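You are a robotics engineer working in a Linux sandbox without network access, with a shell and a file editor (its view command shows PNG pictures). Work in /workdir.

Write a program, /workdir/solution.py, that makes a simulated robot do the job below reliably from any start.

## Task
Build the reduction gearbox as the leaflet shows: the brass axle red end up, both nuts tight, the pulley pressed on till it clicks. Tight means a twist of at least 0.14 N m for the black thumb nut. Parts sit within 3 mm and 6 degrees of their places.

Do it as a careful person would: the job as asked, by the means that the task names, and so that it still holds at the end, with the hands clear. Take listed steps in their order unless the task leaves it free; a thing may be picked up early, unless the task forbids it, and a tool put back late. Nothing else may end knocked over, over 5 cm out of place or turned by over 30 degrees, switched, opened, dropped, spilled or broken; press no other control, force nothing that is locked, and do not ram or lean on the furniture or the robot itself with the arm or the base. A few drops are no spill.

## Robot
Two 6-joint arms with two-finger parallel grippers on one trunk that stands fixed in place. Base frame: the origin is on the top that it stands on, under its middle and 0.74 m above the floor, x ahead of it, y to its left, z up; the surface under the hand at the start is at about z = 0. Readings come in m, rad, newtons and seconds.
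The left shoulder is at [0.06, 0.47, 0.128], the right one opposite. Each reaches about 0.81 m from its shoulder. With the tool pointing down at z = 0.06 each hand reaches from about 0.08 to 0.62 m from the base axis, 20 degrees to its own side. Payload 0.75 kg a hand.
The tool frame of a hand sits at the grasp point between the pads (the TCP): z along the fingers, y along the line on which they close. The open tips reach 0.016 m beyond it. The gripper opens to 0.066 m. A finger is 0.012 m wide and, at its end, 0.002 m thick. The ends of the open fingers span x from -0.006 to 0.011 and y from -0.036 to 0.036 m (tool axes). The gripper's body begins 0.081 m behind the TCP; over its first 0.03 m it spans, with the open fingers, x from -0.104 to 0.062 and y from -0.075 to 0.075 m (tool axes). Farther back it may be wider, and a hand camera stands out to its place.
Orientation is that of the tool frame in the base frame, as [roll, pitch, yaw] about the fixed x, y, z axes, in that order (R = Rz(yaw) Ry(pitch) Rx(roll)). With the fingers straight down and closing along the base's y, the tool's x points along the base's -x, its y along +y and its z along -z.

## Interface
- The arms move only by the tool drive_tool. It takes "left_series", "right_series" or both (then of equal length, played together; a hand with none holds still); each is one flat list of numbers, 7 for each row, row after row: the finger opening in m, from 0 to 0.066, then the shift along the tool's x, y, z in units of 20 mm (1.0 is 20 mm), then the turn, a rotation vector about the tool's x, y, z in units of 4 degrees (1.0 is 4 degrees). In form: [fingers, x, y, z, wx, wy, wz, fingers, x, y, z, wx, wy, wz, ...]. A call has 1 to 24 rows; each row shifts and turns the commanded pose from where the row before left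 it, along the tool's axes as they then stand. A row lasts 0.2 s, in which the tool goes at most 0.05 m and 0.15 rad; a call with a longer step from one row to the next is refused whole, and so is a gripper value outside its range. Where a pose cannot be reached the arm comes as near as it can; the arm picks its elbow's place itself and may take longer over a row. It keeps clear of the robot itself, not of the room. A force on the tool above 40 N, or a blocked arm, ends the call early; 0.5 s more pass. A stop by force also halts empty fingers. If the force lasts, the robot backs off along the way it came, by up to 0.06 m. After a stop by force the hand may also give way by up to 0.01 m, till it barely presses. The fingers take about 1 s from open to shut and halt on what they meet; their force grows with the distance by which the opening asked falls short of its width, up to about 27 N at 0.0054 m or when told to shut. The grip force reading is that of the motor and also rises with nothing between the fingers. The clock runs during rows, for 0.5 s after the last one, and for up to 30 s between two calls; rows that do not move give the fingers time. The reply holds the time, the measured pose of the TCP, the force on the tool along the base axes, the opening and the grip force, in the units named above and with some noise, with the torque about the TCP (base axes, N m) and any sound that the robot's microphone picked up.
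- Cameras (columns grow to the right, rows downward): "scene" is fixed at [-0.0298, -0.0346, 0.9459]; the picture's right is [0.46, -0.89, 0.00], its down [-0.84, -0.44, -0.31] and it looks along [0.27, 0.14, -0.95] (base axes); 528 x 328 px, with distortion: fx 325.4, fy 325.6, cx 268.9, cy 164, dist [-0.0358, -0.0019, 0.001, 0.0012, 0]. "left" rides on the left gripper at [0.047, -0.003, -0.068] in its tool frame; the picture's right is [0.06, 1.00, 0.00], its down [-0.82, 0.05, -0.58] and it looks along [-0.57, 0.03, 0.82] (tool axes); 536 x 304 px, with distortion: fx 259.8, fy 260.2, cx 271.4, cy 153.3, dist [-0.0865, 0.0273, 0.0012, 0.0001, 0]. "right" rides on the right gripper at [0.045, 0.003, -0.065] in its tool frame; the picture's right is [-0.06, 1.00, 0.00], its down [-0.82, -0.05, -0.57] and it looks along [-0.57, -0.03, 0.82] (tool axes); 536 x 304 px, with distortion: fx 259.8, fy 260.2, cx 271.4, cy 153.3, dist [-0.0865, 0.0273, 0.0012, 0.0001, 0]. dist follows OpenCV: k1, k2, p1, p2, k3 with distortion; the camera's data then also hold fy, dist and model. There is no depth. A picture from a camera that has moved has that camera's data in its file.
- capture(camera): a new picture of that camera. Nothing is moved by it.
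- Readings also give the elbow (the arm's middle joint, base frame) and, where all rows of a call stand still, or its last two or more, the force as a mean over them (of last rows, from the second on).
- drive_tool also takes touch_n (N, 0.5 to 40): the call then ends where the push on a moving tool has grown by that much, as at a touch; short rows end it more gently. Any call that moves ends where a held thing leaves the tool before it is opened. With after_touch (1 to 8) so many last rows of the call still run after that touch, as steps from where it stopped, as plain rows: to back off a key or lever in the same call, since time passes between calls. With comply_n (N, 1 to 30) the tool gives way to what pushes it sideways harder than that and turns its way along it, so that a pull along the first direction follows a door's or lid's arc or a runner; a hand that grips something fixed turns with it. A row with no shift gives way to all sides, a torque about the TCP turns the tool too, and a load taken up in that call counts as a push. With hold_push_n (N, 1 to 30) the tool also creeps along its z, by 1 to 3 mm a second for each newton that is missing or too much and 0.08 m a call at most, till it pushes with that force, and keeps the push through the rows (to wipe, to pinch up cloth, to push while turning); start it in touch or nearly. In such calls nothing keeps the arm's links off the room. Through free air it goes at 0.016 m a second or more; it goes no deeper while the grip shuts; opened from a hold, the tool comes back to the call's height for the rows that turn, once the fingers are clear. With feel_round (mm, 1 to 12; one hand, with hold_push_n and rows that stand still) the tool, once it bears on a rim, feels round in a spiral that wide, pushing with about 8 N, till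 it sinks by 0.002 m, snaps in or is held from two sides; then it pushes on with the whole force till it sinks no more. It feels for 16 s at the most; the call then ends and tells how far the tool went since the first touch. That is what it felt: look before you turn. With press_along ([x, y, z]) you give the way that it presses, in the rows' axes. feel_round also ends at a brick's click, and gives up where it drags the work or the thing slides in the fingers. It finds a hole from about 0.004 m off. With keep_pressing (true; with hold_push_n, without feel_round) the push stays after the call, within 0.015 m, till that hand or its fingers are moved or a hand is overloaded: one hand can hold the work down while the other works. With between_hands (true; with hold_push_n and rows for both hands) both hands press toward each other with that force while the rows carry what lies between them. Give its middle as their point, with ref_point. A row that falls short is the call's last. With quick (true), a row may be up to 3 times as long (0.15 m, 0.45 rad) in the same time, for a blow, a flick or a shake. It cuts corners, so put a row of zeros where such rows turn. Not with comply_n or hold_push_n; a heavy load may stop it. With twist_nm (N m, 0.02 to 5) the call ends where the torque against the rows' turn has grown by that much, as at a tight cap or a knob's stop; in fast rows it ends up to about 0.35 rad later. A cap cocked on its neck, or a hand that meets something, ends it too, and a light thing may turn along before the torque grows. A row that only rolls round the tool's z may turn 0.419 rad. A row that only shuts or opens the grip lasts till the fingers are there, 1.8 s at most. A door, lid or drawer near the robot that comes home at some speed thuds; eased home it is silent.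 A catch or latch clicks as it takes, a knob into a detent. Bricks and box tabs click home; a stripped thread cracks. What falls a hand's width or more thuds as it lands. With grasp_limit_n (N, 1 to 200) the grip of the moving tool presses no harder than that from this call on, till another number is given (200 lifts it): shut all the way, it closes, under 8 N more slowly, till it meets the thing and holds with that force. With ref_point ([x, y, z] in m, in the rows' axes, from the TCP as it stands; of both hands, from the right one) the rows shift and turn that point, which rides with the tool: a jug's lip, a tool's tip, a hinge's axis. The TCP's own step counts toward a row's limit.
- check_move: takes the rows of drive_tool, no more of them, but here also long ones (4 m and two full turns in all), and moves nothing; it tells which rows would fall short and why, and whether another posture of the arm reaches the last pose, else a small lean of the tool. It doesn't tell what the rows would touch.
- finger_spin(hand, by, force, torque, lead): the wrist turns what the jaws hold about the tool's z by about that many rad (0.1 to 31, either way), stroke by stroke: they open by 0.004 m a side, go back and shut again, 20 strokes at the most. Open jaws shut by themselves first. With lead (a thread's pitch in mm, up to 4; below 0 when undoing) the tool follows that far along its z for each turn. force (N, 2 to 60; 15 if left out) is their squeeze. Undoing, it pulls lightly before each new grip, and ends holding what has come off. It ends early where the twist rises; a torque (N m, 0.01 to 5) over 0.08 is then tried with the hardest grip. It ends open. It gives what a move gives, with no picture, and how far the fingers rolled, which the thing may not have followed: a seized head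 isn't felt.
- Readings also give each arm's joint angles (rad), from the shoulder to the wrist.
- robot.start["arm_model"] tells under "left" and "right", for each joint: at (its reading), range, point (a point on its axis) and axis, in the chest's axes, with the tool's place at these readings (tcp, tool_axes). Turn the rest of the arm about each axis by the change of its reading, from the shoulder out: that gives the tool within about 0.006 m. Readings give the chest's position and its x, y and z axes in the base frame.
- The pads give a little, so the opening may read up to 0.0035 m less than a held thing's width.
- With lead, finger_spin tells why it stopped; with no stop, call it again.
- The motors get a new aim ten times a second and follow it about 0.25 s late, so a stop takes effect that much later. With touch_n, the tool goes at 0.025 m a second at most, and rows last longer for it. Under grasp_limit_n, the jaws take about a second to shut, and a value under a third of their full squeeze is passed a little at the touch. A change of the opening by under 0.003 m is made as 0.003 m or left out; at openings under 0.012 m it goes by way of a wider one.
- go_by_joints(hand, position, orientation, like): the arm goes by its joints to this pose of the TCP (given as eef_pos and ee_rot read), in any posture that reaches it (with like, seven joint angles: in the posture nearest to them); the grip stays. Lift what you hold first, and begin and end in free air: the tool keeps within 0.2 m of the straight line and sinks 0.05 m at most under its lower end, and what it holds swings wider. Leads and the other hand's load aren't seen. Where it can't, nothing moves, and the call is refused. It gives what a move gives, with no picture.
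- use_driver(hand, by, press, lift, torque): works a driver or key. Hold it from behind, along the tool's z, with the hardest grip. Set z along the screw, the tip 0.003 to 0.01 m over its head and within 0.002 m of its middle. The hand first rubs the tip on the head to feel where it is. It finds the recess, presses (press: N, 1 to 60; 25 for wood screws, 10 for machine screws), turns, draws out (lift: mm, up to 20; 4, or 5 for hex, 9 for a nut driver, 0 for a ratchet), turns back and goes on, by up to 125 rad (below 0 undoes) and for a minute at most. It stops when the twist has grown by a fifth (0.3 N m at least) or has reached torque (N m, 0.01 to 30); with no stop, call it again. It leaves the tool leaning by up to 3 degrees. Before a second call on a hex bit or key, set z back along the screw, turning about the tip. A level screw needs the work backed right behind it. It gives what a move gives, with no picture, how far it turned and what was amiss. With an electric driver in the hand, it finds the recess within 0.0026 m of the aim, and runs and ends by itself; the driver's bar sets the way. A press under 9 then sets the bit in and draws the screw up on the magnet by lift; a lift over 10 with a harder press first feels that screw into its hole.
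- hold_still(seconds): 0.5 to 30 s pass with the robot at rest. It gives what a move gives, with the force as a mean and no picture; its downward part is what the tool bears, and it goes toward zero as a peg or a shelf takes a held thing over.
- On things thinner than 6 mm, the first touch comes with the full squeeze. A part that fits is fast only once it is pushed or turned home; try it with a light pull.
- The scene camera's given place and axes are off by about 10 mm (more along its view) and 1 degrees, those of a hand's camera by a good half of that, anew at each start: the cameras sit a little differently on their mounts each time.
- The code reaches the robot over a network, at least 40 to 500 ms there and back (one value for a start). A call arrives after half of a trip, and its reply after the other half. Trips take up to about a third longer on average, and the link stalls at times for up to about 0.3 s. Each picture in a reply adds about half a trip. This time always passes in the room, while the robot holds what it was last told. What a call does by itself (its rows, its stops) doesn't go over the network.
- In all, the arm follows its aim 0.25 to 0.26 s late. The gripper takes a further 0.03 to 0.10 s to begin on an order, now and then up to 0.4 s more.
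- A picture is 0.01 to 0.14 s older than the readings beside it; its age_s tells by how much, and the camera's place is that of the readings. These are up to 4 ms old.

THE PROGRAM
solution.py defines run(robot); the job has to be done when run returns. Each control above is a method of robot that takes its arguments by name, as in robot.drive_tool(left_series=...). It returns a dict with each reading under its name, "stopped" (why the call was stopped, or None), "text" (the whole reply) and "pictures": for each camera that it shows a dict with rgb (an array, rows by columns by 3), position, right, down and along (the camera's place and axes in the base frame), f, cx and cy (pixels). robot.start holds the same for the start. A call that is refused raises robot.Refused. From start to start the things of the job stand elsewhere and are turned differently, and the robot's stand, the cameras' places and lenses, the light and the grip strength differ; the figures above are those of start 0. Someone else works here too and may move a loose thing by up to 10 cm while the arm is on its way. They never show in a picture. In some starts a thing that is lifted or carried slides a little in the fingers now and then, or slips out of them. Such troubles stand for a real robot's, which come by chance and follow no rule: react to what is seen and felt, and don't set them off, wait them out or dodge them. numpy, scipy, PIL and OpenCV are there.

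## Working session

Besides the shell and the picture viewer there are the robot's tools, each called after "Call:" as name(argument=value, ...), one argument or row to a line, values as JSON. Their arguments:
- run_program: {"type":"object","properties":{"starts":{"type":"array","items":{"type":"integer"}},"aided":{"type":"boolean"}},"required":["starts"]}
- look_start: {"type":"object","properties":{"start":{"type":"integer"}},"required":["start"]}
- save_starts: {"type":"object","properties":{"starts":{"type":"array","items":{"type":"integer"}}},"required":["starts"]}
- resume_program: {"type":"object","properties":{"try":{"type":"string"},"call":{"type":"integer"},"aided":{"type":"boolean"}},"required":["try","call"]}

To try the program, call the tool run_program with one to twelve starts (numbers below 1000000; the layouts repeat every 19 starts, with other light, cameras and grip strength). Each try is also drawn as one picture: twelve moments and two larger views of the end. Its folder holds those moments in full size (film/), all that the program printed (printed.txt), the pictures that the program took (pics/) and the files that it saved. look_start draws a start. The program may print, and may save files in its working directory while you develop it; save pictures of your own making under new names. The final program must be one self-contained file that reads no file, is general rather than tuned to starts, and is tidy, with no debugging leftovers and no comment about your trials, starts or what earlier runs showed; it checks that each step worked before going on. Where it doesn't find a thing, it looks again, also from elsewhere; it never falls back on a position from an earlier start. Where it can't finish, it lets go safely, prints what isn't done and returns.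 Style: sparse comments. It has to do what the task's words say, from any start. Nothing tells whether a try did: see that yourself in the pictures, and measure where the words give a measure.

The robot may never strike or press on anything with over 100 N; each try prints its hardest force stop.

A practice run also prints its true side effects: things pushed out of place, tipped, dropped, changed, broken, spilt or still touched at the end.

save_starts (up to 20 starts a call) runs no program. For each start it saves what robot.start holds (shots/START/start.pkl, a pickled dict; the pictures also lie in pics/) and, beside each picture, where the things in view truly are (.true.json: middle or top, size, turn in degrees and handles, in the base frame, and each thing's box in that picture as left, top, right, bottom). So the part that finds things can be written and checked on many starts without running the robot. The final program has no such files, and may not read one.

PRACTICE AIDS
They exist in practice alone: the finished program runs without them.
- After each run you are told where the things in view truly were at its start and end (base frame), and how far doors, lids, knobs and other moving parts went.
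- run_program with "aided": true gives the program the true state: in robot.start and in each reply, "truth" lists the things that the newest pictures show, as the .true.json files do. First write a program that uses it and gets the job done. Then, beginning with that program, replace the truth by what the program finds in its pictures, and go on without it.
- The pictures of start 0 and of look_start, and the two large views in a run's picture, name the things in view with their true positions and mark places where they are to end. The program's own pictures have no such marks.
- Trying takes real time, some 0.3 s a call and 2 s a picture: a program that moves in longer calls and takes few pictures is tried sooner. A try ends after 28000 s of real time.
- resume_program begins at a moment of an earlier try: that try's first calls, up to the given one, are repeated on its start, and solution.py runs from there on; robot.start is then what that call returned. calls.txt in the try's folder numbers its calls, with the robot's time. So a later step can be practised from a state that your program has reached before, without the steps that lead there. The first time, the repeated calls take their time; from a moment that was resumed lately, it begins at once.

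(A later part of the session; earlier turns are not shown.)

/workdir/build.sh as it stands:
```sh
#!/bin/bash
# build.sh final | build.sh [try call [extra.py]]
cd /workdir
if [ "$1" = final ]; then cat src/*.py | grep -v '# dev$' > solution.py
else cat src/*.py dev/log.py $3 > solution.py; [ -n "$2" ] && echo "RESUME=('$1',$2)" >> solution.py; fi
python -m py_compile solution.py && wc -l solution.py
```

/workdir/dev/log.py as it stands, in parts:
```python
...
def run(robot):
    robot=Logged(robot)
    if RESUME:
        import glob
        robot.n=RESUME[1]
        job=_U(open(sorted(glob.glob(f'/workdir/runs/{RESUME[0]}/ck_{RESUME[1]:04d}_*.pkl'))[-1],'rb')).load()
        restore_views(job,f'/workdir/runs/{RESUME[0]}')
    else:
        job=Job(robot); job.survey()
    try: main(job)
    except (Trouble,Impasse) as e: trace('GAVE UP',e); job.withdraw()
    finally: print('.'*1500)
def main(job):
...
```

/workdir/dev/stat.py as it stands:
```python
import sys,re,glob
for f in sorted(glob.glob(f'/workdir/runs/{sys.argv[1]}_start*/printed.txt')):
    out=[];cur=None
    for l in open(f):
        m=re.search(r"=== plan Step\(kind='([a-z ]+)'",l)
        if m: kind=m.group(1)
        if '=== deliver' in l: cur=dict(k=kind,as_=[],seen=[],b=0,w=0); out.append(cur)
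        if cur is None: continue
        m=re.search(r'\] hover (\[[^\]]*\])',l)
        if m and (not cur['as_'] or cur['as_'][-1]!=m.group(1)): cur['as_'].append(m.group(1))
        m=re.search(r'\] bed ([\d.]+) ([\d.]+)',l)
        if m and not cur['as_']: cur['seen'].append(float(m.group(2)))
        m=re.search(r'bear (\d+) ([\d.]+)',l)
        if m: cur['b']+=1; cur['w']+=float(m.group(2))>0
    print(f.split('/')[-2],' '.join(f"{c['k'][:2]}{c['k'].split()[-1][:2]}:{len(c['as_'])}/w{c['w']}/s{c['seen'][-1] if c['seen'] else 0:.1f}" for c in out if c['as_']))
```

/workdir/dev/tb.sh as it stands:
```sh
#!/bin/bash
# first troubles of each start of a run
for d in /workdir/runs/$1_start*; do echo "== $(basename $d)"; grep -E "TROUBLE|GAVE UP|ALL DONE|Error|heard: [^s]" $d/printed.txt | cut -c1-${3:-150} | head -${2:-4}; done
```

Call:
resume_program(
  try="031_start2",
  call=873,
  aided=true,
)

```text
start 2: the program ran to its end; ended at 1551 s after 58 calls; force stops 0; side effects: none; picture: runs/032_start2/film.png
truly, at the start (base frame, m): gearbox bed middle [0.281, -0.011, 0.041], turned -83.0 degrees; pinion motor middle [0.177, 0.426, 0.018], turned 47.0 degrees; long collar middle [0.32, 0.154, 0.009], turned 175.0 degrees; white nylon gear middle [0.293, -0.17, 0.008], turned 16.0 degrees; yellow nylon gear middle [0.166, 0.239, 0.008], turned 173.0 degrees; green nylon gear middle [0.159, 0.154, 0.007], turned 78.0 degrees; bridge plate middle [0.415, 0.0, 0.015], turned -90.0 degrees; black thumb nut middle [0.071, -0.141, 0.006], turned 34.0 degrees; black thumb nut middle [0.285, -0.229, 0.006], turned 77.0 degrees; output pulley middle [0.191, -0.163, 0.007], turned 0.0 degrees; drive wheel middle [0.365, -0.46, 0.03],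 turned 90.0 degrees; brass thumb nut middle [0.41, -0.39, 0.008], turned -90.0 degrees; tall spacer middle [0.345, -0.385, 0.014], turned -90.0 degrees; robot chassis middle [0.31, -0.61, 0.042], turned -90.0 degrees; brass thumb nut middle [0.41, -0.334, 0.008], turned -90.0 degrees; tall spacer middle [0.345, -0.335, 0.014], turned -90.0 degrees
truly, at the end (base frame, m): gearbox bed middle [0.281, -0.011, 0.041], turned -83.0 degrees; long collar middle [0.286, -0.053, 0.043], turned 167.0 degrees; white nylon gear middle [0.278, 0.014, 0.042], turned 92.0 degrees; yellow nylon gear middle [0.282, -0.018, 0.051], turned 178.0 degrees; green nylon gear middle [0.286, -0.053, 0.059], turned 83.0 degrees; bridge plate middle [0.28, -0.011, 0.07], turned -83.0 degrees; black thumb nut middle [0.291, -0.094, 0.079], turned 177.0 degrees; black thumb nut middle [0.271, 0.073, 0.079], turned 146.0 degrees; output pulley middle [0.286, -0.053, 0.084], turned 21.0 degrees; yellow drive motor middle [0.245, -0.465, 0.011], turned -90.0 degrees; drive wheel middle [0.365, -0.46, 0.03], turned 90.0 degrees; long battery cell middle [0.273, -0.365, 0.012], turned -90.0 degrees; tall spacer middle [0.345, -0.385, 0.014], turned -90.0 degrees; long battery cell middle [0.227, -0.365, 0.012], turned -90.0 degrees; robot chassis middle [0.31, -0.61, 0.042], turned -90.0 degrees; tall spacer middle [0.345, -0.335, 0.014], turned -90.0 degrees
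 0.] [ 0.3 -0.7  5.8]
[896] hover [0. 0.] [0.6 0.8 5.9]
[897] hover [0. 0.] [-0.6 -0.8  5.9]
[899]   bear 4 0 to 87 [ 0.3 -0.3 84.1] [-0.4 -0.1  1.9] 
[900]   bear 4 0 to 81.56 [ 0.2 -0.7 77.8] [0.5 1.  1.1] 
[906] bed 0.76 0.72 [ 1.8 -1.1 -0.3  0.3 -0.5  0.2] at [279.7 -14.1  -0.3] true [281, -11] foot 0 tilt 0
[906] inspect pulley 0.91 1.00 [0.5 0.3 0.6] or 0.87 [0.6 0.3 0.6] true [286, -53] foot 78 tilt 1
[908] bed 0.73 0.52 [-3.1  1.4  1.1  0.1  0.3  0. ] at [280.7 -10.9   0.8] true [281, -11] foot 0 tilt 0
[911] settled 1 [ 0.3 -0.1  0.8] [0.9 1.3 0.2]
[913] settled 1 [-0.3 -0.9 -0.1] [-0.5 -1.1 -0.6]
[915] push 4 [-0.1  0.6  0.4] [-0.4 -0.8  1.2] 
[916] push 4 [-1.   0.1 -0.2] [-0.6 -1.9  6.3] 
[917] push 8 [-1.1  0.6 -0.3] [-1.4 -2.4  9.8] 
[918] push 12 [-1.1  0.5 -0.4] [-0.9 -1.7 12.8] 
[919] push 18 [-1.2  0.5 -0.6] [-0.1 -0.8 16.8] 
[920] push 24 [-1.3  0.6 -1.4] [-1.1 -1.4 20.5] ['heard: snap']
[921] push 24 [-1.3  0.3 -1.4] [-0.8 -0.6 20.9] 
[931] ALL DONE 1551.00 106.40
.........................................................................................................................................................................................................................................................................................................................................................................................................................................................................................................................................................................................................................................................................................................................................................................................................................................................................................................................................................................................................................................................................................................................................................................................................................................................................................................................................................................................................................................................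...................................................................................................
```

```bash
cd /workdir; sed -i "s/finally: print('.'\*1500)/finally: print(' '*1500)/" dev/log.py; ./build.sh; tail -3 solution.py
```

```text
2126 solution.py
    finally: print(' '*1500)
def main(job):
    job.build(); job.withdraw(); trace('ALL DONE', job.arm.reply['clock'], _tm.time()-_LOG[0].t0)
```

Call:
run_program(
  starts=[22,32,33,34,35,36,37,29],
  aided=true,
)

```text
start 22: the program ran to its end; ended at 1238 s after 1006 calls; force stops 0; side effects: none; picture: runs/033_start22/film.png
truly, at the start (base frame, m): gearbox bed middle [0.175, 0.011, 0.041], turned 17.0 degrees; pinion motor middle [0.266, 0.392, 0.018], turned -151.0 degrees; short collar middle [0.473, -0.029, 0.005], turned 48.0 degrees; long collar middle [0.21, -0.094, 0.009], turned -135.0 degrees; white nylon gear middle [0.285, -0.165, 0.008], turned -148.0 degrees; yellow nylon gear middle [0.459, 0.149, 0.008], turned 34.0 degrees; green nylon gear middle [0.318, 0.211, 0.007], turned 100.0 degrees; bridge plate middle [0.415, 0.0, 0.015], turned -90.0 degrees; black thumb nut middle [0.313, -0.034, 0.006], turned 169.0 degrees; black thumb nut middle [0.246, 0.146, 0.006], turned -97.0 degrees; output pulley middle [0.354, -0.226, 0.007], turned -134.0 degrees; leaflet middle [0.622, 0.072, 0.133], turned -89.0 degrees; tall spacer middle [0.345, -0.335, 0.014], turned -90.0 degrees; long battery cell middle [0.273, -0.365, 0.012], turned -90.0 degrees; long battery cell middle [0.227, -0.365, 0.012], turned -90.0 degrees; tall spacer middle [0.345, -0.385, 0.014], turned -90.0 degrees
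truly, at the end (base frame, m): gearbox bed middle [0.175, 0.012, 0.041], turned 16.0 degrees; pinion motor middle [0.122, -0.004, 0.024], turned 72.0 degrees; short steel axle middle [0.151, 0.005, 0.049], turned -121.0 degrees; short steel axle middle [0.182, 0.014, 0.049], turned -166.0 degrees; white nylon gear middle [0.151, 0.005, 0.042], turned -149.0 degrees; yellow nylon gear middle [0.182, 0.014, 0.051], turned -16.0 degrees; green nylon gear middle [0.215, 0.024, 0.059], turned 122.0 degrees; bridge plate middle [0.175, 0.013, 0.07], turned 16.0 degrees; black thumb nut middle [0.255, 0.035, 0.079], turned -14.0 degrees; black thumb nut middle [0.094, -0.012, 0.079], turned -100.0 degrees; output pulley middle [0.215, 0.024, 0.084], turned -146.0 degrees; drive wheel middle [0.365, -0.46, 0.03], turned 90.0 degrees; yellow drive motor middle [0.245, -0.465, 0.011], turned -90.0 degrees; long battery cell middle [0.273, -0.365, 0.012], turned -90.0 degrees; tall spacer middle [0.345, -0.385, 0.014], turned -90.0 degrees; long battery cell middle [0.227, -0.365, 0.012], turned -90.0 degrees
 0.1] at [170.4  13.5   0.3] true [175, 12] foot 0 tilt 0
[988] held 33.10 0.80 0.90 moved [ 0.1 -0.1 -0.1] up [-7.7  0.3] est [211.5  25.6  94.2] true [215, 24] foot 95 tilt 1
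[988] bed 0.82 0.11 [ 0.1  0.2 -0.1 -0.   0.1 -0.1] at [170.5  13.9   0.4] true [175, 12] foot 0 tilt 0
[988] hover [0. 0.] [0.2 0.1 5.7]
[989]   bear 4 0 to 87 [-0.1 -0.3 82.6] [-0.5 -1.4  0.3] 
[990]   bear 4 0 to 80.11 [ 0.3  1.  76.9] [-0.1  0.1  0.8] 
[991]   bear 8 0.00 to 77 [ 0.5 -0.2 76.7] [-0.9 -1.1  6.8] 
[992]   bear 12 0.00 to 77 [-0.3  0.3 76.4] [-0.1 -0.1 10.2] 
[993]   bear 16 0.00 to 77 [-0.2 -0.2 76.2] [-0.4 -0.6 13.1] 
[994]   bear 20 0.00 to 77 [ 0.7  0.7 76. ] [ 0.3  1.9 18.2] 
[995]   bear 24 0.00 to 77 [-0.4 -0.2 74.9] [-0.3  0.1 18. ] ['heard: snap']
[1001] bed 0.67 0.69 [ 0.7 -0.2  0.7  0.  -0.   0.9] at [171.1  13.7   0.7] true [175, 12] foot 0 tilt 0
[1001] inspect pulley 0.91 1.00 [ 0.1  0.2 -1.2] or 0.91 [ 0.1  0.1 -1. ] true [215, 24] foot 77 tilt 0
[1006] ALL DONE 1238.30 1565.66

start 32: the program ran to its end; ended at 1376 s after 882 calls; force stops 0; side effects: none; picture: runs/033_start32/film.png
truly, at the start (base frame, m): gearbox bed middle [0.313, -0.004, 0.041], turned 108.0 degrees; pinion motor middle [0.223, 0.011, 0.018], turned 90.0 degrees; white nylon gear middle [0.483, -0.21, 0.008], turned -115.0 degrees; yellow nylon gear middle [0.111, 0.096, 0.008], turned 43.0 degrees; green nylon gear middle [0.422, 0.217, 0.007], turned -156.0 degrees; bridge plate middle [0.415, 0.0, 0.015], turned -90.0 degrees; black thumb nut middle [0.263, 0.188, 0.006], turned 110.0 degrees; black thumb nut middle [0.143, -0.022, 0.006], turned 47.0 degrees; output pulley middle [0.253, -0.175, 0.007], turned 114.0 degrees; drive wheel middle [0.365, -0.46, 0.03], turned 90.0 degrees; brass thumb nut middle [0.41, -0.39, 0.008], turned -90.0 degrees; tall spacer middle [0.345, -0.385, 0.014], turned -90.0 degrees; robot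 chassis middle [0.31, -0.61, 0.042], turned -90.0 degrees; brass thumb nut middle [0.41, -0.334, 0.008], turned -90.0 degrees; tall spacer middle [0.345, -0.335, 0.014], turned -90.0 degrees; yellow drive motor middle [0.245, -0.465, 0.011], turned -90.0 degrees
truly, at the end (base frame, m): gearbox bed middle [0.314, -0.005, 0.041], turned 108.0 degrees; pinion motor middle [0.331, -0.057, 0.024], turned -55.0 degrees; short steel axle middle [0.321, -0.029, 0.049], turned -94.0 degrees; long output axle middle [0.301, 0.035, 0.055], turned -102.0 degrees; white nylon gear middle [0.321, -0.029, 0.042], turned 3.0 degrees; yellow nylon gear middle [0.311, 0.002, 0.051], turned 64.0 degrees; green nylon gear middle [0.301, 0.035, 0.059], turned 178.0 degrees; bridge plate middle [0.314, -0.005, 0.07], turned 108.0 degrees; black thumb nut middle [0.288, 0.075, 0.079], turned 150.0 degrees; black thumb nut middle [0.339, -0.085, 0.079], turned 118.0 degrees; output pulley middle [0.301, 0.035, 0.084], turned 151.0 degrees; yellow drive motor middle [0.245, -0.465, 0.011], turned -90.0 degrees; drive wheel middle [0.365, -0.46, 0.03], turned 90.0 degrees; long battery cell middle [0.273, -0.365, 0.012], turned -90.0 degrees; long battery cell middle [0.227, -0.365, 0.012], turned -90.0 degrees; robot chassis middle [0.31, -0.61, 0.042], turned -90.0 degrees
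 -0.2] up [-16.4  -1.4] est [304.   39.2  95.6] true [301, 35] foot 95 tilt 1
[862] bed 0.78 0.11 [ 0.1 -0.2  0.  -0.   0.1 -0. ] at [316.9  -0.7   1. ] true [314, -5] foot 0 tilt 0
[862] hover [0. 0.] [-0.6  0.   6.4]
[863] hover [0. 0.] [-0.2  0.   6.7]
[864]   bear 4 0 to 87 [-0.5  0.6 82.8] [-0.8 -1.9  0.1] 
[865]   bear 4 0 to 80.34 [-0.8  0.4 77.1] [-1.1 -2.3  1.7] 
[866]   bear 8 0.00 to 77 [ 0.6 -0.8 76.7] [ 0.7  0.8 11.5] 
[867]   bear 12 0.00 to 77 [-0.5  0.7 76.6] [-0.5 -1.6 11. ] 
[868]   bear 16 0.00 to 77 [-0.3  0.3 76.6] [-1.1 -1.8 14.5] 
[869]   bear 20 0.00 to 77 [-0.4  0.5 76.5] [-0.1 -0.4 17. ] 
[870]   bear 24 0.00 to 77 [-0.4  0.4 76.5] [-0.5 -0.5 19.6] 
[871]   bear 28 0.00 to 77 [-0.8  0.5 75.7] [-0.2 -0.3 21.7] ['heard: snap']
[877] bed 0.69 0.71 [-0.1 -0.1  0.6 -0.1 -0.1 -0.1] at [317.   -0.8   0.6] true [314, -5] foot 0 tilt 0
[877] inspect pulley 0.88 1.00 [-0.1 -0.3 -1. ] or 0.88 [-0.1 -0.2 -0.8] true [301, 35] foot 77 tilt 0
[882] ALL DONE 1376.40 1588.23

start 33: the program ran to its end; ended at 1377 s after 741 calls; force stops 0; side effects: none; picture: runs/033_start33/film.png
truly, at the start (base frame, m): gearbox bed middle [0.232, 0.03, 0.041], turned -80.0 degrees; pinion motor middle [0.086, 0.148, 0.018], turned -149.0 degrees; white nylon gear middle [0.428, -0.19, 0.008], turned 7.0 degrees; yellow nylon gear middle [0.362, 0.12, 0.008], turned 154.0 degrees; green nylon gear middle [0.118, 0.056, 0.007], turned 23.0 degrees; bridge plate middle [0.365, -0.05, 0.015], turned -90.0 degrees; black thumb nut middle [0.203, -0.144, 0.006], turned 80.0 degrees; black thumb nut middle [0.106, -0.078, 0.006], turned -74.0 degrees; output pulley middle [0.436, -0.026, 0.007], turned -66.0 degrees; drive wheel middle [0.315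, -0.51, 0.03], turned 90.0 degrees; brass thumb nut middle [0.36, -0.44, 0.008], turned -90.0 degrees; brass thumb nut middle [0.36, -0.384, 0.008], turned -90.0 degrees; tall spacer middle [0.295, -0.435, 0.014], turned -90.0 degrees; tall spacer middle [0.295, -0.385, 0.014], turned -90.0 degrees; long battery cell middle [0.223, -0.415, 0.012], turned -90.0 degrees; yellow drive motor middle [0.195, -0.515, 0.011], turned -90.0 degrees
truly, at the end (base frame, m): gearbox bed middle [0.231, 0.029, 0.041], turned -80.0 degrees; pinion motor middle [0.222, 0.083, 0.024], turned 6.0 degrees; short steel axle middle [0.233, 0.022, 0.049], turned 151.0 degrees; short steel axle middle [0.227, 0.054, 0.049], turned 134.0 degrees; long output axle middle [0.239, -0.013, 0.055], turned -105.0 degrees; white nylon gear middle [0.227, 0.054, 0.042], turned 115.0 degrees; yellow nylon gear middle [0.233, 0.022, 0.051], turned 136.0 degrees; green nylon gear middle [0.239, -0.013, 0.059], turned -35.0 degrees; bridge plate middle [0.232, 0.029, 0.07], turned -80.0 degrees; black thumb nut middle [0.246, -0.054, 0.079], turned -85.0 degrees; black thumb nut middle [0.217, 0.112, 0.079], turned 140.0 degrees; output pulley middle [0.239, -0.013, 0.084], turned 48.0 degrees; drive wheel middle [0.315, -0.51, 0.03], turned 90.0 degrees; tall spacer middle [0.295, -0.435, 0.014], turned -90.0 degrees; long battery cell middle [0.223, -0.415, 0.012], turned -90.0 degrees; tall spacer middle [0.295, -0.385, 0.014], turned -90.0 degrees
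tilt 0
[720] held 32.80 0.77 0.89 moved [ 0.  -0.1  0.1] up [18.7  1.2] est [242.5  -9.9  94.9] true [241, -13] foot 94 tilt 4
[720] bed 0.62 0.35 [-0.1 -0.  -0.  -0.  -0.1  0.1] at [232.3  31.7   0.9] true [231, 29] foot 0 tilt 0
[720] hover [0. 0.] [-0.1  1.2  6.2]
[721] hover [0. 0.] [-0.1  1.   6. ]
[722] hover [0. 0.] [-0.6 -0.4  5.8]
[723] hover [0. 0.] [ 1.8 -1.   5.2]
[725]   bear 4 0 to 87 [ 0.1 -0.3 83.9] [-0.2 -0.8  0.4] 
[726]   bear 4 0 to 81.40 [-0.2  0.2 78.8] [0.3 0.1 0.7] 
[727]   bear 8 0.00 to 77.78 [ 0.8  0.4 76.3] [ 1.7  0.9 10.4] 
[728]   bear 12 0.00 to 77 [ 0.6 -0.1 76.5] [ 1.1  1.2 10.3] 
[729]   bear 16 0.00 to 77 [ 0.4 -0.1 76.3] [ 0.9 -0.1 13.2] 
[730]   bear 20 0.00 to 77 [ 0.7  0.1 75.3] [ 0.7  0.7 15.5] ['heard: snap']
[736] bed 0.74 0.77 [ 1.6  0.   0.3 -0.  -0.   0.2] at [232.6  30.1   0.3] true [231, 29] foot 0 tilt 0
[736] inspect pulley 0.90 1.00 [ 0.7  0.2 -0.9] or 0.90 [ 0.7  0.1 -0.8] true [239, -13] foot 77 tilt 1
[741] ALL DONE 1377.30 1571.66

start 34: the program ran to its end; ended at 1692 s after 976 calls; force stops 0; side effects: none; picture: runs/033_start34/film.png
truly, at the start (base frame, m): gearbox bed middle [0.317, -0.083, 0.041], turned 98.0 degrees; pinion motor middle [0.248, 0.072, 0.018], turned -109.0 degrees; long output axle middle [0.23, 0.247, 0.037], turned -90.0 degrees; short collar middle [0.485, 0.017, 0.005], turned -39.0 degrees; long collar middle [0.25, 0.146, 0.009], turned 53.0 degrees; white nylon gear middle [0.295, -0.249, 0.008], turned 62.0 degrees; yellow nylon gear middle [0.07, 0.11, 0.008], turned 157.0 degrees; green nylon gear middle [0.418, 0.277, 0.007], turned 66.0 degrees; bridge plate middle [0.415, 0.0, 0.015], turned -90.0 degrees; black thumb nut middle [0.186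, 0.112, 0.006], turned 38.0 degrees; black thumb nut middle [0.462, 0.07, 0.006], turned -79.0 degrees; output pulley middle [0.084, -0.093, 0.007], turned 158.0 degrees; leaflet middle [0.623, 0.036, 0.133], turned -89.0 degrees; tall spacer middle [0.345, -0.335, 0.014], turned -90.0 degrees; brass thumb nut middle [0.41, -0.334, 0.008], turned -90.0 degrees; tall spacer middle [0.345, -0.385, 0.014], turned -90.0 degrees
truly, at the end (base frame, m): gearbox bed middle [0.316, -0.082, 0.041], turned 98.0 degrees; pinion motor middle [0.324, -0.137, 0.024], turned 165.0 degrees; short steel axle middle [0.32, -0.107, 0.049], turned -70.0 degrees; long output axle middle [0.31, -0.041, 0.055], turned -103.0 degrees; white nylon gear middle [0.32, -0.107, 0.042], turned 83.0 degrees; yellow nylon gear middle [0.315, -0.075, 0.051], turned 128.0 degrees; green nylon gear middle [0.31, -0.041, 0.059], turned 29.0 degrees; bridge plate middle [0.316, -0.083, 0.07], turned 98.0 degrees; black thumb nut middle [0.328, -0.166, 0.079], turned 173.0 degrees; black thumb nut middle [0.305, 0.001, 0.079], turned 74.0 degrees; output pulley middle [0.31, -0.041, 0.084], turned 91.0 degrees; yellow drive motor middle [0.245, -0.465, 0.011], turned -90.0 degrees; drive wheel middle [0.365, -0.46, 0.03], turned 90.0 degrees; long battery cell middle [0.273, -0.365, 0.012], turned -90.0 degrees; tall spacer middle [0.345, -0.385, 0.014], turned -90.0 degrees; long battery cell middle [0.227, -0.365, 0.012], turned -90.0 degrees
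oot 96 tilt 2
[953] bed 0.72 0.45 [ 0.2  0.1 -0.  -0.  -0.  -0. ] at [313.5 -82.7   1.2] true [317, -82] foot 0 tilt 0
[953] hover [0. 0.] [ 1.1 -0.   5.9]
[954] hover [0. 0.] [0.1 0.8 6. ]
[955] hover [0. 0.] [0.1 0.7 6.2]
[956] hover [0. 0.] [-0.3  0.4  6.3]
[958]   bear 4 0 to 87 [-1.2  0.5 83.9] [-0.4 -0.5  1.1] 
[959]   bear 4 0 to 81.37 [ 0.3 -0.9 80.2] [0.3 0.5 1. ] 
[960]   bear 4 0 to 77.75 [-0.6 -0.  76.2] [0.4 0.2 1.1] 
[961]   bear 8 0.00 to 77 [-0.8 -0.4 75.4] [ 0.2 -0.9  5.3] 
[962]   bear 12 0.00 to 77 [-0.8 -0.5 75.3] [ 0.9 -0.1  8.1] 
[963]   bear 16 0.00 to 77 [-0.9 -0.5 75. ] [ 1.4  0.8 11.1] 
[964]   bear 20 0.00 to 77 [-1.2 -0.7 74.6] [ 0.6 -0.1 14.8] 
[965]   bear 24 0.00 to 77 [-1.4 -0.7 73.3] [ 1.3  0.2 17.1] ['heard: snap']
[971] bed 0.77 0.72 [-0.8 -1.2  0.6 -0.3 -0.2 -0.2] at [314.8 -83.3   0.6] true [316, -82] foot 0 tilt 0
[971] inspect pulley 0.87 1.00 [-0.1 -0.2 -1.1] or 0.86 [-0.2 -0.1 -1. ] true [310, -41] foot 77 tilt 0
[976] ALL DONE 1691.80 1853.58

start 35: the program ran to its end; ended at 1337 s after 907 calls; force stops 0; side effects: none; picture: runs/033_start35/film.png
truly, at the start (base frame, m): gearbox bed middle [0.271, 0.149, 0.041], turned -84.0 degrees; pinion motor middle [0.11, -0.055, 0.018], turned 171.0 degrees; white nylon gear middle [0.162, -0.177, 0.008], turned 55.0 degrees; yellow nylon gear middle [0.363, 0.152, 0.008], turned 1.0 degrees; green nylon gear middle [0.154, 0.113, 0.007], turned -148.0 degrees; bridge plate middle [0.363, -0.05, 0.015], turned -92.0 degrees; black thumb nut middle [0.272, -0.019, 0.006], turned 76.0 degrees; black thumb nut middle [0.343, -0.202, 0.006], turned -26.0 degrees; output pulley middle [0.263, -0.236, 0.007], turned 115.0 degrees; leaflet middle [0.551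, -0.032, 0.133], turned -88.0 degrees; tall spacer middle [0.295, -0.385, 0.014], turned -90.0 degrees; brass thumb nut middle [0.36, -0.384, 0.008], turned -90.0 degrees; long battery cell middle [0.223, -0.415, 0.012], turned -90.0 degrees; long battery cell middle [0.177, -0.415, 0.012], turned -90.0 degrees
truly, at the end (base frame, m): gearbox bed middle [0.27, 0.15, 0.041], turned -85.0 degrees; pinion motor middle [0.265, 0.205, 0.024], turned 86.0 degrees; short steel axle middle [0.268, 0.175, 0.049], turned 143.0 degrees; long output axle middle [0.274, 0.108, 0.055], turned -93.0 degrees; white nylon gear middle [0.268, 0.174, 0.042], turned 31.0 degrees; yellow nylon gear middle [0.271, 0.142, 0.051], turned -4.0 degrees; green nylon gear middle [0.274, 0.107, 0.059], turned -120.0 degrees; bridge plate middle [0.27, 0.149, 0.07], turned -85.0 degrees; black thumb nut middle [0.262, 0.234, 0.079], turned -13.0 degrees; black thumb nut middle [0.278, 0.066, 0.079], turned -119.0 degrees; output pulley middle [0.274, 0.107, 0.084], turned -180.0 degrees; drive wheel middle [0.315, -0.51, 0.03], turned 90.0 degrees; tall spacer middle [0.295, -0.435, 0.014], turned -90.0 degrees; long battery cell middle [0.223, -0.415, 0.012], turned -90.0 degrees; tall spacer middle [0.295, -0.385, 0.014], turned -90.0 degrees; yellow drive motor middle [0.195, -0.515, 0.011], turned -90.0 degrees
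up [-23.1   0. ] est [271.9 104.3  96. ] true [271, 106] foot 97 tilt 1
[885] bed 0.74 0.33 [ 0.2  0.1 -0.1  0.  -0.  -0. ] at [270.9 146.8   0.8] true [270, 150] foot 0 tilt 0
[885] hover [0. 0.] [ 0.3 -1.7  6.9]
[886] hover [0. 0.] [-0.9 -0.   7.8]
[887] hover [0. 0.] [-0.6 -0.3  7.8]
[888] hover [0. 0.] [0.7 1.  7.5]
[890]   bear 4 0 to 87 [ 0.7 -0.  83.9] [-0.3 -1.5  2.1] 
[891]   bear 4 0 to 81.41 [ 0.2  0.6 77.2] [ 0.2 -0.1  1.6] 
[892]   bear 8 0.00 to 77 [ 0.1  0.4 76.3] [0.9 0.9 6.1] 
[893]   bear 12 0.00 to 77 [ 0.3  0.4 76. ] [1.1 1.6 9.8] 
[894]   bear 16 0.00 to 77 [ 0.5  0.4 75.4] [ 1.9  4.  12.3] 
[895]   bear 20 0.00 to 77 [ 0.8  0.2 74.9] [ 0.8  2.3 15.5] 
[896]   bear 24 0.00 to 77 [ 0.4  0.5 74.3] [ 2.3  4.1 17.9] ['heard: snap']
[902] bed 0.72 0.79 [-0.9  0.2  0.4 -0.2  0.1  0.1] at [271.1 147.7   0.4] true [270, 150] foot 0 tilt 0
[902] inspect pulley 0.85 1.00 [ 0.  -0.1 -0.9] or 0.85 [ 0.1 -0.2 -0.8] true [274, 107] foot 77 tilt 1
[907] ALL DONE 1337.30 1607.01

start 36: the program ran to its end; ended at 1495 s after 824 calls; force stops 0; side effects: none; picture: runs/033_start36/film.png
truly, at the start (base frame, m): gearbox bed middle [0.216, 0.038, 0.041], turned 167.0 degrees; pinion motor middle [0.274, 0.166, 0.018], turned -23.0 degrees; short collar middle [0.461, 0.008, 0.005], turned 17.0 degrees; long collar middle [0.477, -0.047, 0.009], turned -75.0 degrees; white nylon gear middle [0.349, -0.066, 0.008], turned -117.0 degrees; yellow nylon gear middle [0.436, 0.23, 0.008], turned -95.0 degrees; green nylon gear middle [0.321, 0.256, 0.007], turned -170.0 degrees; bridge plate middle [0.415, 0.0, 0.015], turned -90.0 degrees; black thumb nut middle [0.469, -0.187, 0.006], turned 148.0 degrees; black thumb nut middle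 [0.337, -0.286, 0.006], turned -67.0 degrees; output pulley middle [0.232, -0.141, 0.007], turned -108.0 degrees; leaflet middle [0.621, 0.014, 0.133], turned -91.0 degrees; tall spacer middle [0.345, -0.335, 0.014], turned -90.0 degrees; brass thumb nut middle [0.41, -0.334, 0.008], turned -90.0 degrees; long battery cell middle [0.273, -0.365, 0.012], turned -90.0 degrees; long battery cell middle [0.227, -0.365, 0.012], turned -90.0 degrees
truly, at the end (base frame, m): gearbox bed middle [0.216, 0.037, 0.041], turned 168.0 degrees; pinion motor middle [0.27, 0.025, 0.024], turned -38.0 degrees; short steel axle middle [0.241, 0.032, 0.049], turned -65.0 degrees; short steel axle middle [0.209, 0.039, 0.049], turned -88.0 degrees; long output axle middle [0.175, 0.046, 0.055], turned -110.0 degrees; white nylon gear middle [0.241, 0.032, 0.042], turned -42.0 degrees; yellow nylon gear middle [0.209, 0.039, 0.051], turned -98.0 degrees; green nylon gear middle [0.175, 0.046, 0.059], turned 176.0 degrees; bridge plate middle [0.216, 0.038, 0.07], turned 168.0 degrees; black thumb nut middle [0.134, 0.055, 0.079], turned -63.0 degrees; black thumb nut middle [0.298, 0.019, 0.079], turned 122.0 degrees; output pulley middle [0.175, 0.046, 0.084], turned -1.0 degrees; yellow drive motor middle [0.245, -0.465, 0.011], turned -90.0 degrees; drive wheel middle [0.365, -0.46, 0.03], turned 90.0 degrees; long battery cell middle [0.273, -0.365, 0.012], turned -90.0 degrees; robot chassis middle [0.31, -0.61, 0.042], turned -90.0 degrees
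3  0.3 -0.2  0.1  0.3  0.1] at [214.5  39.4  -0.3] true [216, 37] foot 0 tilt 0
[806] held 32.40 0.87 0.85 moved [ 0.1 -0.  -0. ] up [-0.1  0.1] est [173.6  48.5  93.5] true [175, 47] foot 94 tilt 1
[806] bed 0.71 0.21 [-0.1 -0.1  0.1 -0.   0.1 -0.1] at [214.6  39.5  -0.2] true [216, 37] foot 0 tilt 0
[806] hover [0. 0.] [-0.1 -0.6  6.3]
[807] hover [0. 0.] [-0.2  0.2  6.2]
[808]   bear 4 0 to 87 [-0.1  0.4 83. ] [-0.  -0.6  0.3] 
[809]   bear 4 0 to 80.49 [-0.2  0.4 78.5] [0.2 0.9 1.2] 
[810]   bear 8 0.00 to 77.50 [ 0.4 -0.2 78.1] [-0.3  0.2  6.8] 
[811]   bear 12 0.00 to 77.07 [ 0.4  0.6 77.7] [-0.4 -1.4 11.1] 
[812]   bear 16 0.00 to 77 [ 0.5  0.1 77.6] [-0.3 -0.8 15.2] 
[813]   bear 20 0.00 to 77 [ 0.9 -0.5 76.8] [-0.3  1.3 18.5] ['heard: snap']
[819] bed 0.76 0.69 [-0.4 -0.4  0.8 -0.   0.2 -0.6] at [215.   39.7   0.8] true [216, 37] foot 0 tilt 0
[819] inspect pulley 0.92 1.00 [-0.1 -0.1 -1.1] or 0.91 [-0.1 -0.  -0.9] true [175, 46] foot 77 tilt 0
[824] ALL DONE 1494.50 1782.08

start 37: the program ran to its end; ended at 1264 s after 788 calls; force stops 0; side effects: none; picture: runs/033_start37/film.png
truly, at the start (base frame, m): gearbox bed middle [0.31, 0.0, 0.041], turned -98.0 degrees; pinion motor middle [0.086, 0.256, 0.018], turned -7.0 degrees; long output axle middle [0.23, 0.247, 0.037], turned -90.0 degrees; white nylon gear middle [0.362, -0.174, 0.008], turned 31.0 degrees; yellow nylon gear middle [0.427, 0.18, 0.008], turned -69.0 degrees; green nylon gear middle [0.33, 0.292, 0.007], turned 51.0 degrees; bridge plate middle [0.415, 0.0, 0.015], turned -90.0 degrees; black thumb nut middle [0.128, -0.076, 0.006], turned -55.0 degrees; black thumb nut middle [0.201, -0.074, 0.006], turned 140.0 degrees; output pulley middle [0.279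, -0.143, 0.007], turned -132.0 degrees; leaflet middle [0.611, 0.071, 0.133], turned -94.0 degrees; tall spacer middle [0.345, -0.335, 0.014], turned -90.0 degrees; brass thumb nut middle [0.41, -0.334, 0.008], turned -90.0 degrees; tall spacer middle [0.345, -0.385, 0.014], turned -90.0 degrees
truly, at the end (base frame, m): gearbox bed middle [0.311, 0.0, 0.041], turned -98.0 degrees; pinion motor middle [0.318, 0.055, 0.024], turned -158.0 degrees; short steel axle middle [0.314, 0.025, 0.049], turned -116.0 degrees; long output axle middle [0.305, -0.042, 0.055], turned -114.0 degrees; white nylon gear middle [0.314, 0.024, 0.042], turned 42.0 degrees; yellow nylon gear middle [0.31, -0.007, 0.051], turned -106.0 degrees; green nylon gear middle [0.305, -0.042, 0.059], turned 9.0 degrees; bridge plate middle [0.31, -0.001, 0.07], turned -98.0 degrees; black thumb nut middle [0.322, 0.083, 0.079], turned 179.0 degrees; black thumb nut middle [0.299, -0.083, 0.079], turned -78.0 degrees; output pulley middle [0.305, -0.042, 0.084], turned -126.0 degrees; drive wheel middle [0.365, -0.46, 0.03], turned 90.0 degrees; yellow drive motor middle [0.245, -0.465, 0.011], turned -90.0 degrees; long battery cell middle [0.273, -0.365, 0.012], turned -90.0 degrees; tall spacer middle [0.345, -0.385, 0.014], turned -90.0 degrees; robot chassis middle [0.31, -0.61, 0.042], turned -90.0 degrees
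oot 0 tilt 0
[767] held 32.60 0.82 0.78 moved [ 0.3  0.1 -0.3] up [-10.5  -0.5] est [311.8 -46.   94.2] true [307, -46] foot 94 tilt 1
[767] bed 0.80 0.46 [-0.4 -0.1 -0.1 -0.  -0.   0. ] at [316.9  -0.4   0.8] true [311, 0] foot 0 tilt 0
[767] hover [0. 0.] [3.2 2.2 5.3]
[768] hover [0. 0.] [-1.2  0.5  6.5]
[769] hover [0. 0.] [-0.9  0.4  6.5]
[770] hover [0. 0.] [-0.6  0.5  6.4]
[772]   bear 4 0 to 87 [ 0.4  0.1 83.3] [-0.   0.2  0.6] 
[773]   bear 4 0 to 80.84 [ 0.4 -0.9 77.1] [0.7 1.1 7.5] 
[774]   bear 8 0.00 to 77 [-0.2 -0.6 77.1] [-0.8 -1.9  8.8] 
[775]   bear 12 0.00 to 77 [ 0.5 -0.4 77. ] [-0.6 -0.4 11.8] 
[776]   bear 16 0.00 to 77 [ 0.8 -0.6 76.9] [-0.9 -1.1 14.9] 
[777]   bear 20 0.00 to 77 [ 0.4 -0.8 76.2] [-0.1 -0.3 18.1] ['heard: snap']
[783] bed 0.82 0.75 [-0.3 -0.6 -0.2  0.3 -0.3  0.2] at [316.4  -0.   -0.2] true [311, 0] foot 0 tilt 0
[783] inspect pulley 0.92 1.00 [-0.   0.2 -0.8] or 0.91 [-0.   0.1 -0.6] true [305, -42] foot 77 tilt 0
[788] ALL DONE 1264.20 1493.76

start 29: the program ran to its end; ended at 992 s after 594 calls; force stops 0; side effects: gb bridge is still touched; picture: runs/033_start29/film.png
truly, at the start (base frame, m): gearbox bed middle [0.256, -0.061, 0.041], turned 82.0 degrees; pinion motor middle [0.107, 0.164, 0.018], turned 169.0 degrees; short collar middle [0.256, 0.138, 0.005], turned -122.0 degrees; long collar middle [0.067, 0.083, 0.009], turned -16.0 degrees; white nylon gear middle [0.155, -0.149, 0.008], turned -119.0 degrees; yellow nylon gear middle [0.426, -0.035, 0.008], turned 61.0 degrees; green nylon gear middle [0.365, 0.113, 0.007], turned 79.0 degrees; bridge plate middle [0.365, -0.05, 0.015], turned -90.0 degrees; black thumb nut middle [0.137, -0.022, 0.006], turned 74.0 degrees; black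 thumb nut middle [0.19, 0.136, 0.006], turned -64.0 degrees; output pulley middle [0.25, -0.279, 0.007], turned -150.0 degrees; leaflet middle [0.573, -0.004, 0.133], turned -89.0 degrees; tall spacer middle [0.295, -0.385, 0.014], turned -90.0 degrees
truly, at the end (base frame, m): gearbox bed middle [0.256, -0.061, 0.041], turned 82.0 degrees; pinion motor middle [0.249, -0.116, 0.024], turned 161.0 degrees; short steel axle middle [0.257, -0.054, 0.049], turned 128.0 degrees; long output axle middle [0.263, -0.018, 0.055], turned -72.0 degrees; white nylon gear middle [0.253, -0.086, 0.042], turned -128.0 degrees; yellow nylon gear middle [0.257, -0.054, 0.051], turned 76.0 degrees; green nylon gear middle [0.263, -0.018, 0.059], turned 64.0 degrees; bridge plate middle [0.252, -0.064, 0.257], turned 83.0 degrees; black thumb nut middle [0.137, -0.022, 0.006], turned 74.0 degrees; black thumb nut middle [0.19, 0.136, 0.006], turned -64.0 degrees; output pulley middle [0.25, -0.279, 0.007], turned -150.0 degrees; leaflet middle [0.573, -0.004, 0.133], turned -89.0 degrees; long battery cell middle [0.223, -0.415, 0.012], turned -90.0 degrees; long battery cell middle [0.177, -0.415, 0.012], turned -90.0 degrees
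ridge plate down
[581] TROUBLE there is no place to lay the bridge plate down 
[583] === lay down bridge plate inf None
bridge plate: there is no place to lay the bridge plate down
[583] TROUBLE there is no place to lay the bridge plate down 
[585] === lay down bridge plate inf None
bridge plate: there is no place to lay the bridge plate down
[585] TROUBLE there is no place to lay the bridge plate down 
[587] === lay down bridge plate inf None
bridge plate: there is no place to lay the bridge plate down
[587] TROUBLE there is no place to lay the bridge plate down 
[589] === lay down bridge plate inf None
bridge plate: there is no place to lay the bridge plate down
[589] TROUBLE there is no place to lay the bridge plate down 
[589] GAVE UP the bridge plate could not be fitted
[591] === lay down bridge plate inf None
there is no place to lay the bridge plate down
[593] === lay down bridge plate inf None
there is no place to lay the bridge plate down
the right hand fell short of its aim
```

```bash
cd /workdir; dev/tb.sh 033 6 170; python dev/stat.py 033; awk '/=== plan Step\(kind=.bridge/{f=1} f' runs/033_start29/printed.txt | cut -c1-230 | head -50
```

```text
== 033_start22
[1006] ALL DONE 1238.30 1565.66
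== 033_start29
[552] TROUBLE the bridge plate did not go down 
[565] TROUBLE there is no place to lay the bridge plate down 
[567] TROUBLE there is no place to lay the bridge plate down 
[569] TROUBLE there is no place to lay the bridge plate down 
[571] TROUBLE there is no place to lay the bridge plate down 
[573] TROUBLE there is no place to lay the bridge plate down 
== 033_start32
[550] TROUBLE the part slipped out of the fingers ['stopped in row 1 (right hand): the held thing left the tool; the commanded pose is now the measured one']
[696] TROUBLE the part slipped out of the fingers ['stopped in row 5 (left hand): the held thing left the tool; the commanded pose is now the measured one']
[882] ALL DONE 1376.40 1588.23
== 033_start33
[741] ALL DONE 1377.30 1571.66
== 033_start34
[338] TROUBLE the white gear is not where it was 
[976] ALL DONE 1691.80 1853.58
== 033_start35
[907] ALL DONE 1337.30 1607.01
== 033_start36
[824] ALL DONE 1494.50 1782.08
== 033_start37
[79] TROUBLE the motor is not where it was 
[788] ALL DONE 1264.20 1493.76
033_start22 momo:1/w0/s0.3 stax:1/w0/s0.8 stax:1/w0/s0.3 brax:1/w0/s0.3 loco:1/w0/s0.3 shco:1/w0/s0.6 whge:1/w0/s0.1 yege:1/w0/s0.3 grge:1/w0/s0.1 brpl:1/w0/s0.1 thnu:1/w1/s0.3 thnu:1/w2/s0.2 pupu:1/w0/s0.1
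033_start29 momo:1/w0/s0.3 stax:1/w0/s0.3 stax:1/w0/s0.3 brax:1/w0/s0.3 loco:2/w2/s0.5 shco:1/w0/s0.5 whge:1/w0/s0.3 yege:1/w1/s0.1 grge:1/w0/s0.3 brpl:1/w5/s0.1
033_start32 momo:1/w0/s0.3 stax:1/w0/s0.3 stax:1/w0/s0.2 brax:1/w0/s0.3 loco:1/w0/s0.6 shco:1/w0/s0.6 whge:1/w0/s0.3 yege:1/w0/s0.2 grge:1/w0/s0.2 brpl:1/w3/s0.0 thnu:1/w0/s0.5 thnu:1/w0/s0.2 pupu:1/w0/s0.1
033_start33 momo:1/w0/s0.3 stax:1/w0/s0.2 stax:1/w0/s0.5 brax:1/w0/s0.3 loco:1/w0/s0.4 shco:1/w0/s0.5 whge:1/w0/s0.5 yege:1/w0/s0.2 grge:1/w1/s0.1 brpl:1/w0/s0.0 thnu:1/w1/s0.1 thnu:1/w1/s0.3 pupu:1/w0/s0.3
033_start34 momo:1/w0/s0.2 stax:1/w0/s0.2 stax:1/w0/s0.1 brax:1/w0/s0.2 loco:1/w0/s0.5 shco:1/w0/s0.6 whge:1/w0/s0.1 yege:1/w0/s0.2 grge:1/w0/s0.1 brpl:1/w2/s0.0 thnu:1/w1/s0.3 thnu:1/w1/s0.1 pupu:1/w0/s0.5
033_start35 momo:1/w0/s0.3 stax:1/w0/s0.2 stax:1/w0/s0.3 brax:1/w0/s0.2 loco:1/w1/s0.4 shco:1/w0/s0.6 whge:1/w1/s0.4 yege:1/w0/s0.1 grge:1/w0/s0.1 brpl:1/w0/s0.1 thnu:1/w1/s0.1 thnu:1/w1/s0.8 pupu:1/w0/s0.3
033_start36 momo:1/w0/s0.3 stax:1/w0/s0.2 stax:1/w0/s0.2 brax:1/w17/s0.2 loco:1/w0/s0.3 shco:1/w0/s0.6 whge:1/w0/s0.1 yege:1/w0/s0.2 grge:1/w0/s0.1 brpl:1/w1/s0.0 thnu:1/w1/s0.3 thnu:1/w1/s0.5 pupu:1/w0/s0.2
033_start37 momo:1/w0/s0.3 stax:1/w0/s0.2 stax:1/w0/s0.3 brax:1/w0/s0.2 loco:1/w0/s0.3 shco:1/w0/s0.3 whge:1/w0/s0.2 yege:1/w0/s0.1 grge:1/w1/s0.1 brpl:1/w0/s0.1 thnu:1/w1/s0.1 thnu:1/w1/s0.3 pupu:1/w0/s0.5
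[513] === plan Step(kind='bridge plate', x=0, seat=67, low=67, mouth=88) bridge plate 1.49 right lean 0.00 [ 0.9  0.7  1.2  0.   1.3 -0.6]
[514]   route 60 20.00 0
[517] sees bridge plate 0.98 0.54 [ 0.3 -0.5 -0.1  0.  -0.1 -0.1] in tool [  1.    4.1 118.4] true [365, -50] foot 12 tilt 0
[519] settled 0 [-0.9  1.1 -0.8] [-0.4  0.2 -1. ]
[520] sees bridge plate 0.96 0.59 [-0.2 -0.6 -0.4  0.  -0.2  0.1] in tool [ 3.5 -0.  33.3] true [365, -50] foot 12 tilt 0
[521] settled 0 [0.8 0.7 1. ] [1.2 0.  0.7]
[522] sees bridge plate 0.94 0.60 [ 0.1 -0.1 -0.4  0.  -0.2  0. ] in tool [ 3.4  1.1 22.1] true [365, -50] foot 12 tilt 0
[525] settled 2 [-0.3 -0.3  0.7] [-0.6 -0.8 -0.5]
[526] sees bridge plate 0.92 0.63 [-0.1  0.1 -0.3  0.1 -0.1  0. ] in tool [ 2.2 -0.2 17.2] true [365, -50] foot 12 tilt 0
[527] shut 23.30 33.30 [-0.7 -1.  -0.1]
[529] held 23.30 0.80 0.59 moved [0.  0.  0.1] up [-0.4  0.1] est [367.7 -46.6  44.4] true [365, -50] foot 45 tilt 0
[533] bed 0.61 0.71 [ 0.3  0.6  0.3 -0.   0.3 -0.2] at [259.6 -59.    0.3] true [256, -61] foot 0 tilt 0
[533] === deliver 0.25 67 [1.1 0.4 1.5 0.  1.3 2.9]
[536] held 23.30 0.80 0.59 moved [-0.   0.  -0.1] up [-0.4  0.1] est [214.6 -54.  107.6] true [211, -57] foot 106 tilt 1
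[536] bed 0.75 0.17 [-0.6  0.7 -1.4  0.2 -0.1  1.9] at [258.9 -59.5  -1.4] true [256, -61] foot 0 tilt 0
[538] held 23.30 0.74 0.59 moved [-0.  -0.   0.1] up [-0.4  0.1] est [304.2 -65.6 104.3] true [301, -69] foot 103 tilt 0
[538] bed 0.65 0.18 [-0.7  1.2  0.1  0.2  0.1 -0.3] at [257.7 -60.1  -1.3] true [256, -61] foot 0 tilt 0
[540] held 23.30 0.78 0.59 moved [-0.  0. -0.] up [-0.5  0.2] est [258.  -60.   93.3] true [255, -63] foot 92 tilt 0
[540] bed 0.45 0.06 [ 0.4 -1.2  0.7 -0.2 -0.1 -0.2] at [258.9 -59.8  -0.6] true [256, -61] foot 0 tilt 0
[540] hover [0. 0.] [-0.2 -0.8  6.8]
[541] hover [0. 0.] [-0.4  0.4  6.7]
[542] hover [0. 0.] [0.6 0.2 6.6]
[543] hover [0. 0.] [-0.8 -0.5  6.8]
[545]   bear 4 0 to 87 [ 0.3 -0.  87. ] [-0.4 -1.3  1.6] 
[546]   bear 4 0 to 84.52 [ 0.6 -0.1 86.7] [-1.4 -1.4  5.4] 
[547]   bear 5 1 to 84.52 [ 0.6 -0.4 83.3] [0.6 0.8 6.1] 
[548]   bear 4 0 to 80.80 [ 0.6 -0.3 83.2] [-0.5 -2.6  6.5] 
[549]   bear 5 1 to 80.80 [ 1.  -0.7 83.2] [-1.4 -2.   8.1] 
[550]   bear 7 1.50 to 80.80 [ 1.3 -0.9 83.1] [ 0.2 -0.4 11.7] 
[551]   bear 9 2 to 80.80 [ 1.4 -0.7 82.9] [-0.3 -0.5 10.2] 
[552]   bear 12 2 to 80.80 [ 1.5 -0.8 82.6] [ 0.3  0.6 12. ] 
bridge plate: the bridge plate did not go down
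[552] TROUBLE the bridge plate did not go down 
[556] bed 0.53 0.72 [ 1.2 -1.6 -0.1 -0.2 -0.  -1.2] at [259.4 -59.   -0.1] true [256, -61] foot 0 tilt 0
[558] bed 0.71 0.33 [ 0.2 -0.3  1.   0.2  0.3 -0.7] at [259.7 -58.9   1. ] true [256, -61] foot 0 tilt 0
[558] === deliver 2.25 67 [1.1 0.4 1.5 0.  1.3 2.9]
[561] held 23.30 0.55 0.63 moved [ 0.1 -0.1  0.2] up [-9.8  0.3] est [213.5 -53.6 107.7] true [210, -56] foot 91 tilt 10
[561] bed 0.81 0.18 [-0.5  0.8 -1.3  0.2 -0.1  1.9] at [258.8 -59.3  -1.3] true [256, -61] foot 0 tilt 0
[563] held 23.30 0.76 0.63 moved [ 0.3  0.  -0.4] up [-10.5   0.3] est [304.7 -64.6 107. ] true [301, -68] foot 105 tilt 1
[563] bed 0.77 0.22 [-0.9  0.8 -0.5  0.1  0.1 -0.4] at [257.9 -60.1  -1.7] true [256, -61] foot 0 tilt 0
[565] held 23.30 0.77 0.63 moved [ 0.1  0.  -0.2] up [-10.6   0.3] est [258.2 -59.1  91.9] true [255, -62] foot 91 tilt 1
[565] bed 0.54 0.03 [ 0.1 -1.1  0.3 -0.2 -0.  -0.1] at [259.  -60.2  -1.5] true [256, -61] foot 0 tilt 0
[565] === lay down bridge plate inf None
bridge plate: there is no place to lay the bridge plate down
[565] TROUBLE there is no place to lay the bridge plate down 
[567] === lay down bridge plate inf None
bridge plate: there is no place to lay the bridge plate down
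[567] TROUBLE there is no place to lay the bridge plate down 
[569] === lay down bridge plate inf None
bridge plate: there is no place to lay the bridge plate down
```

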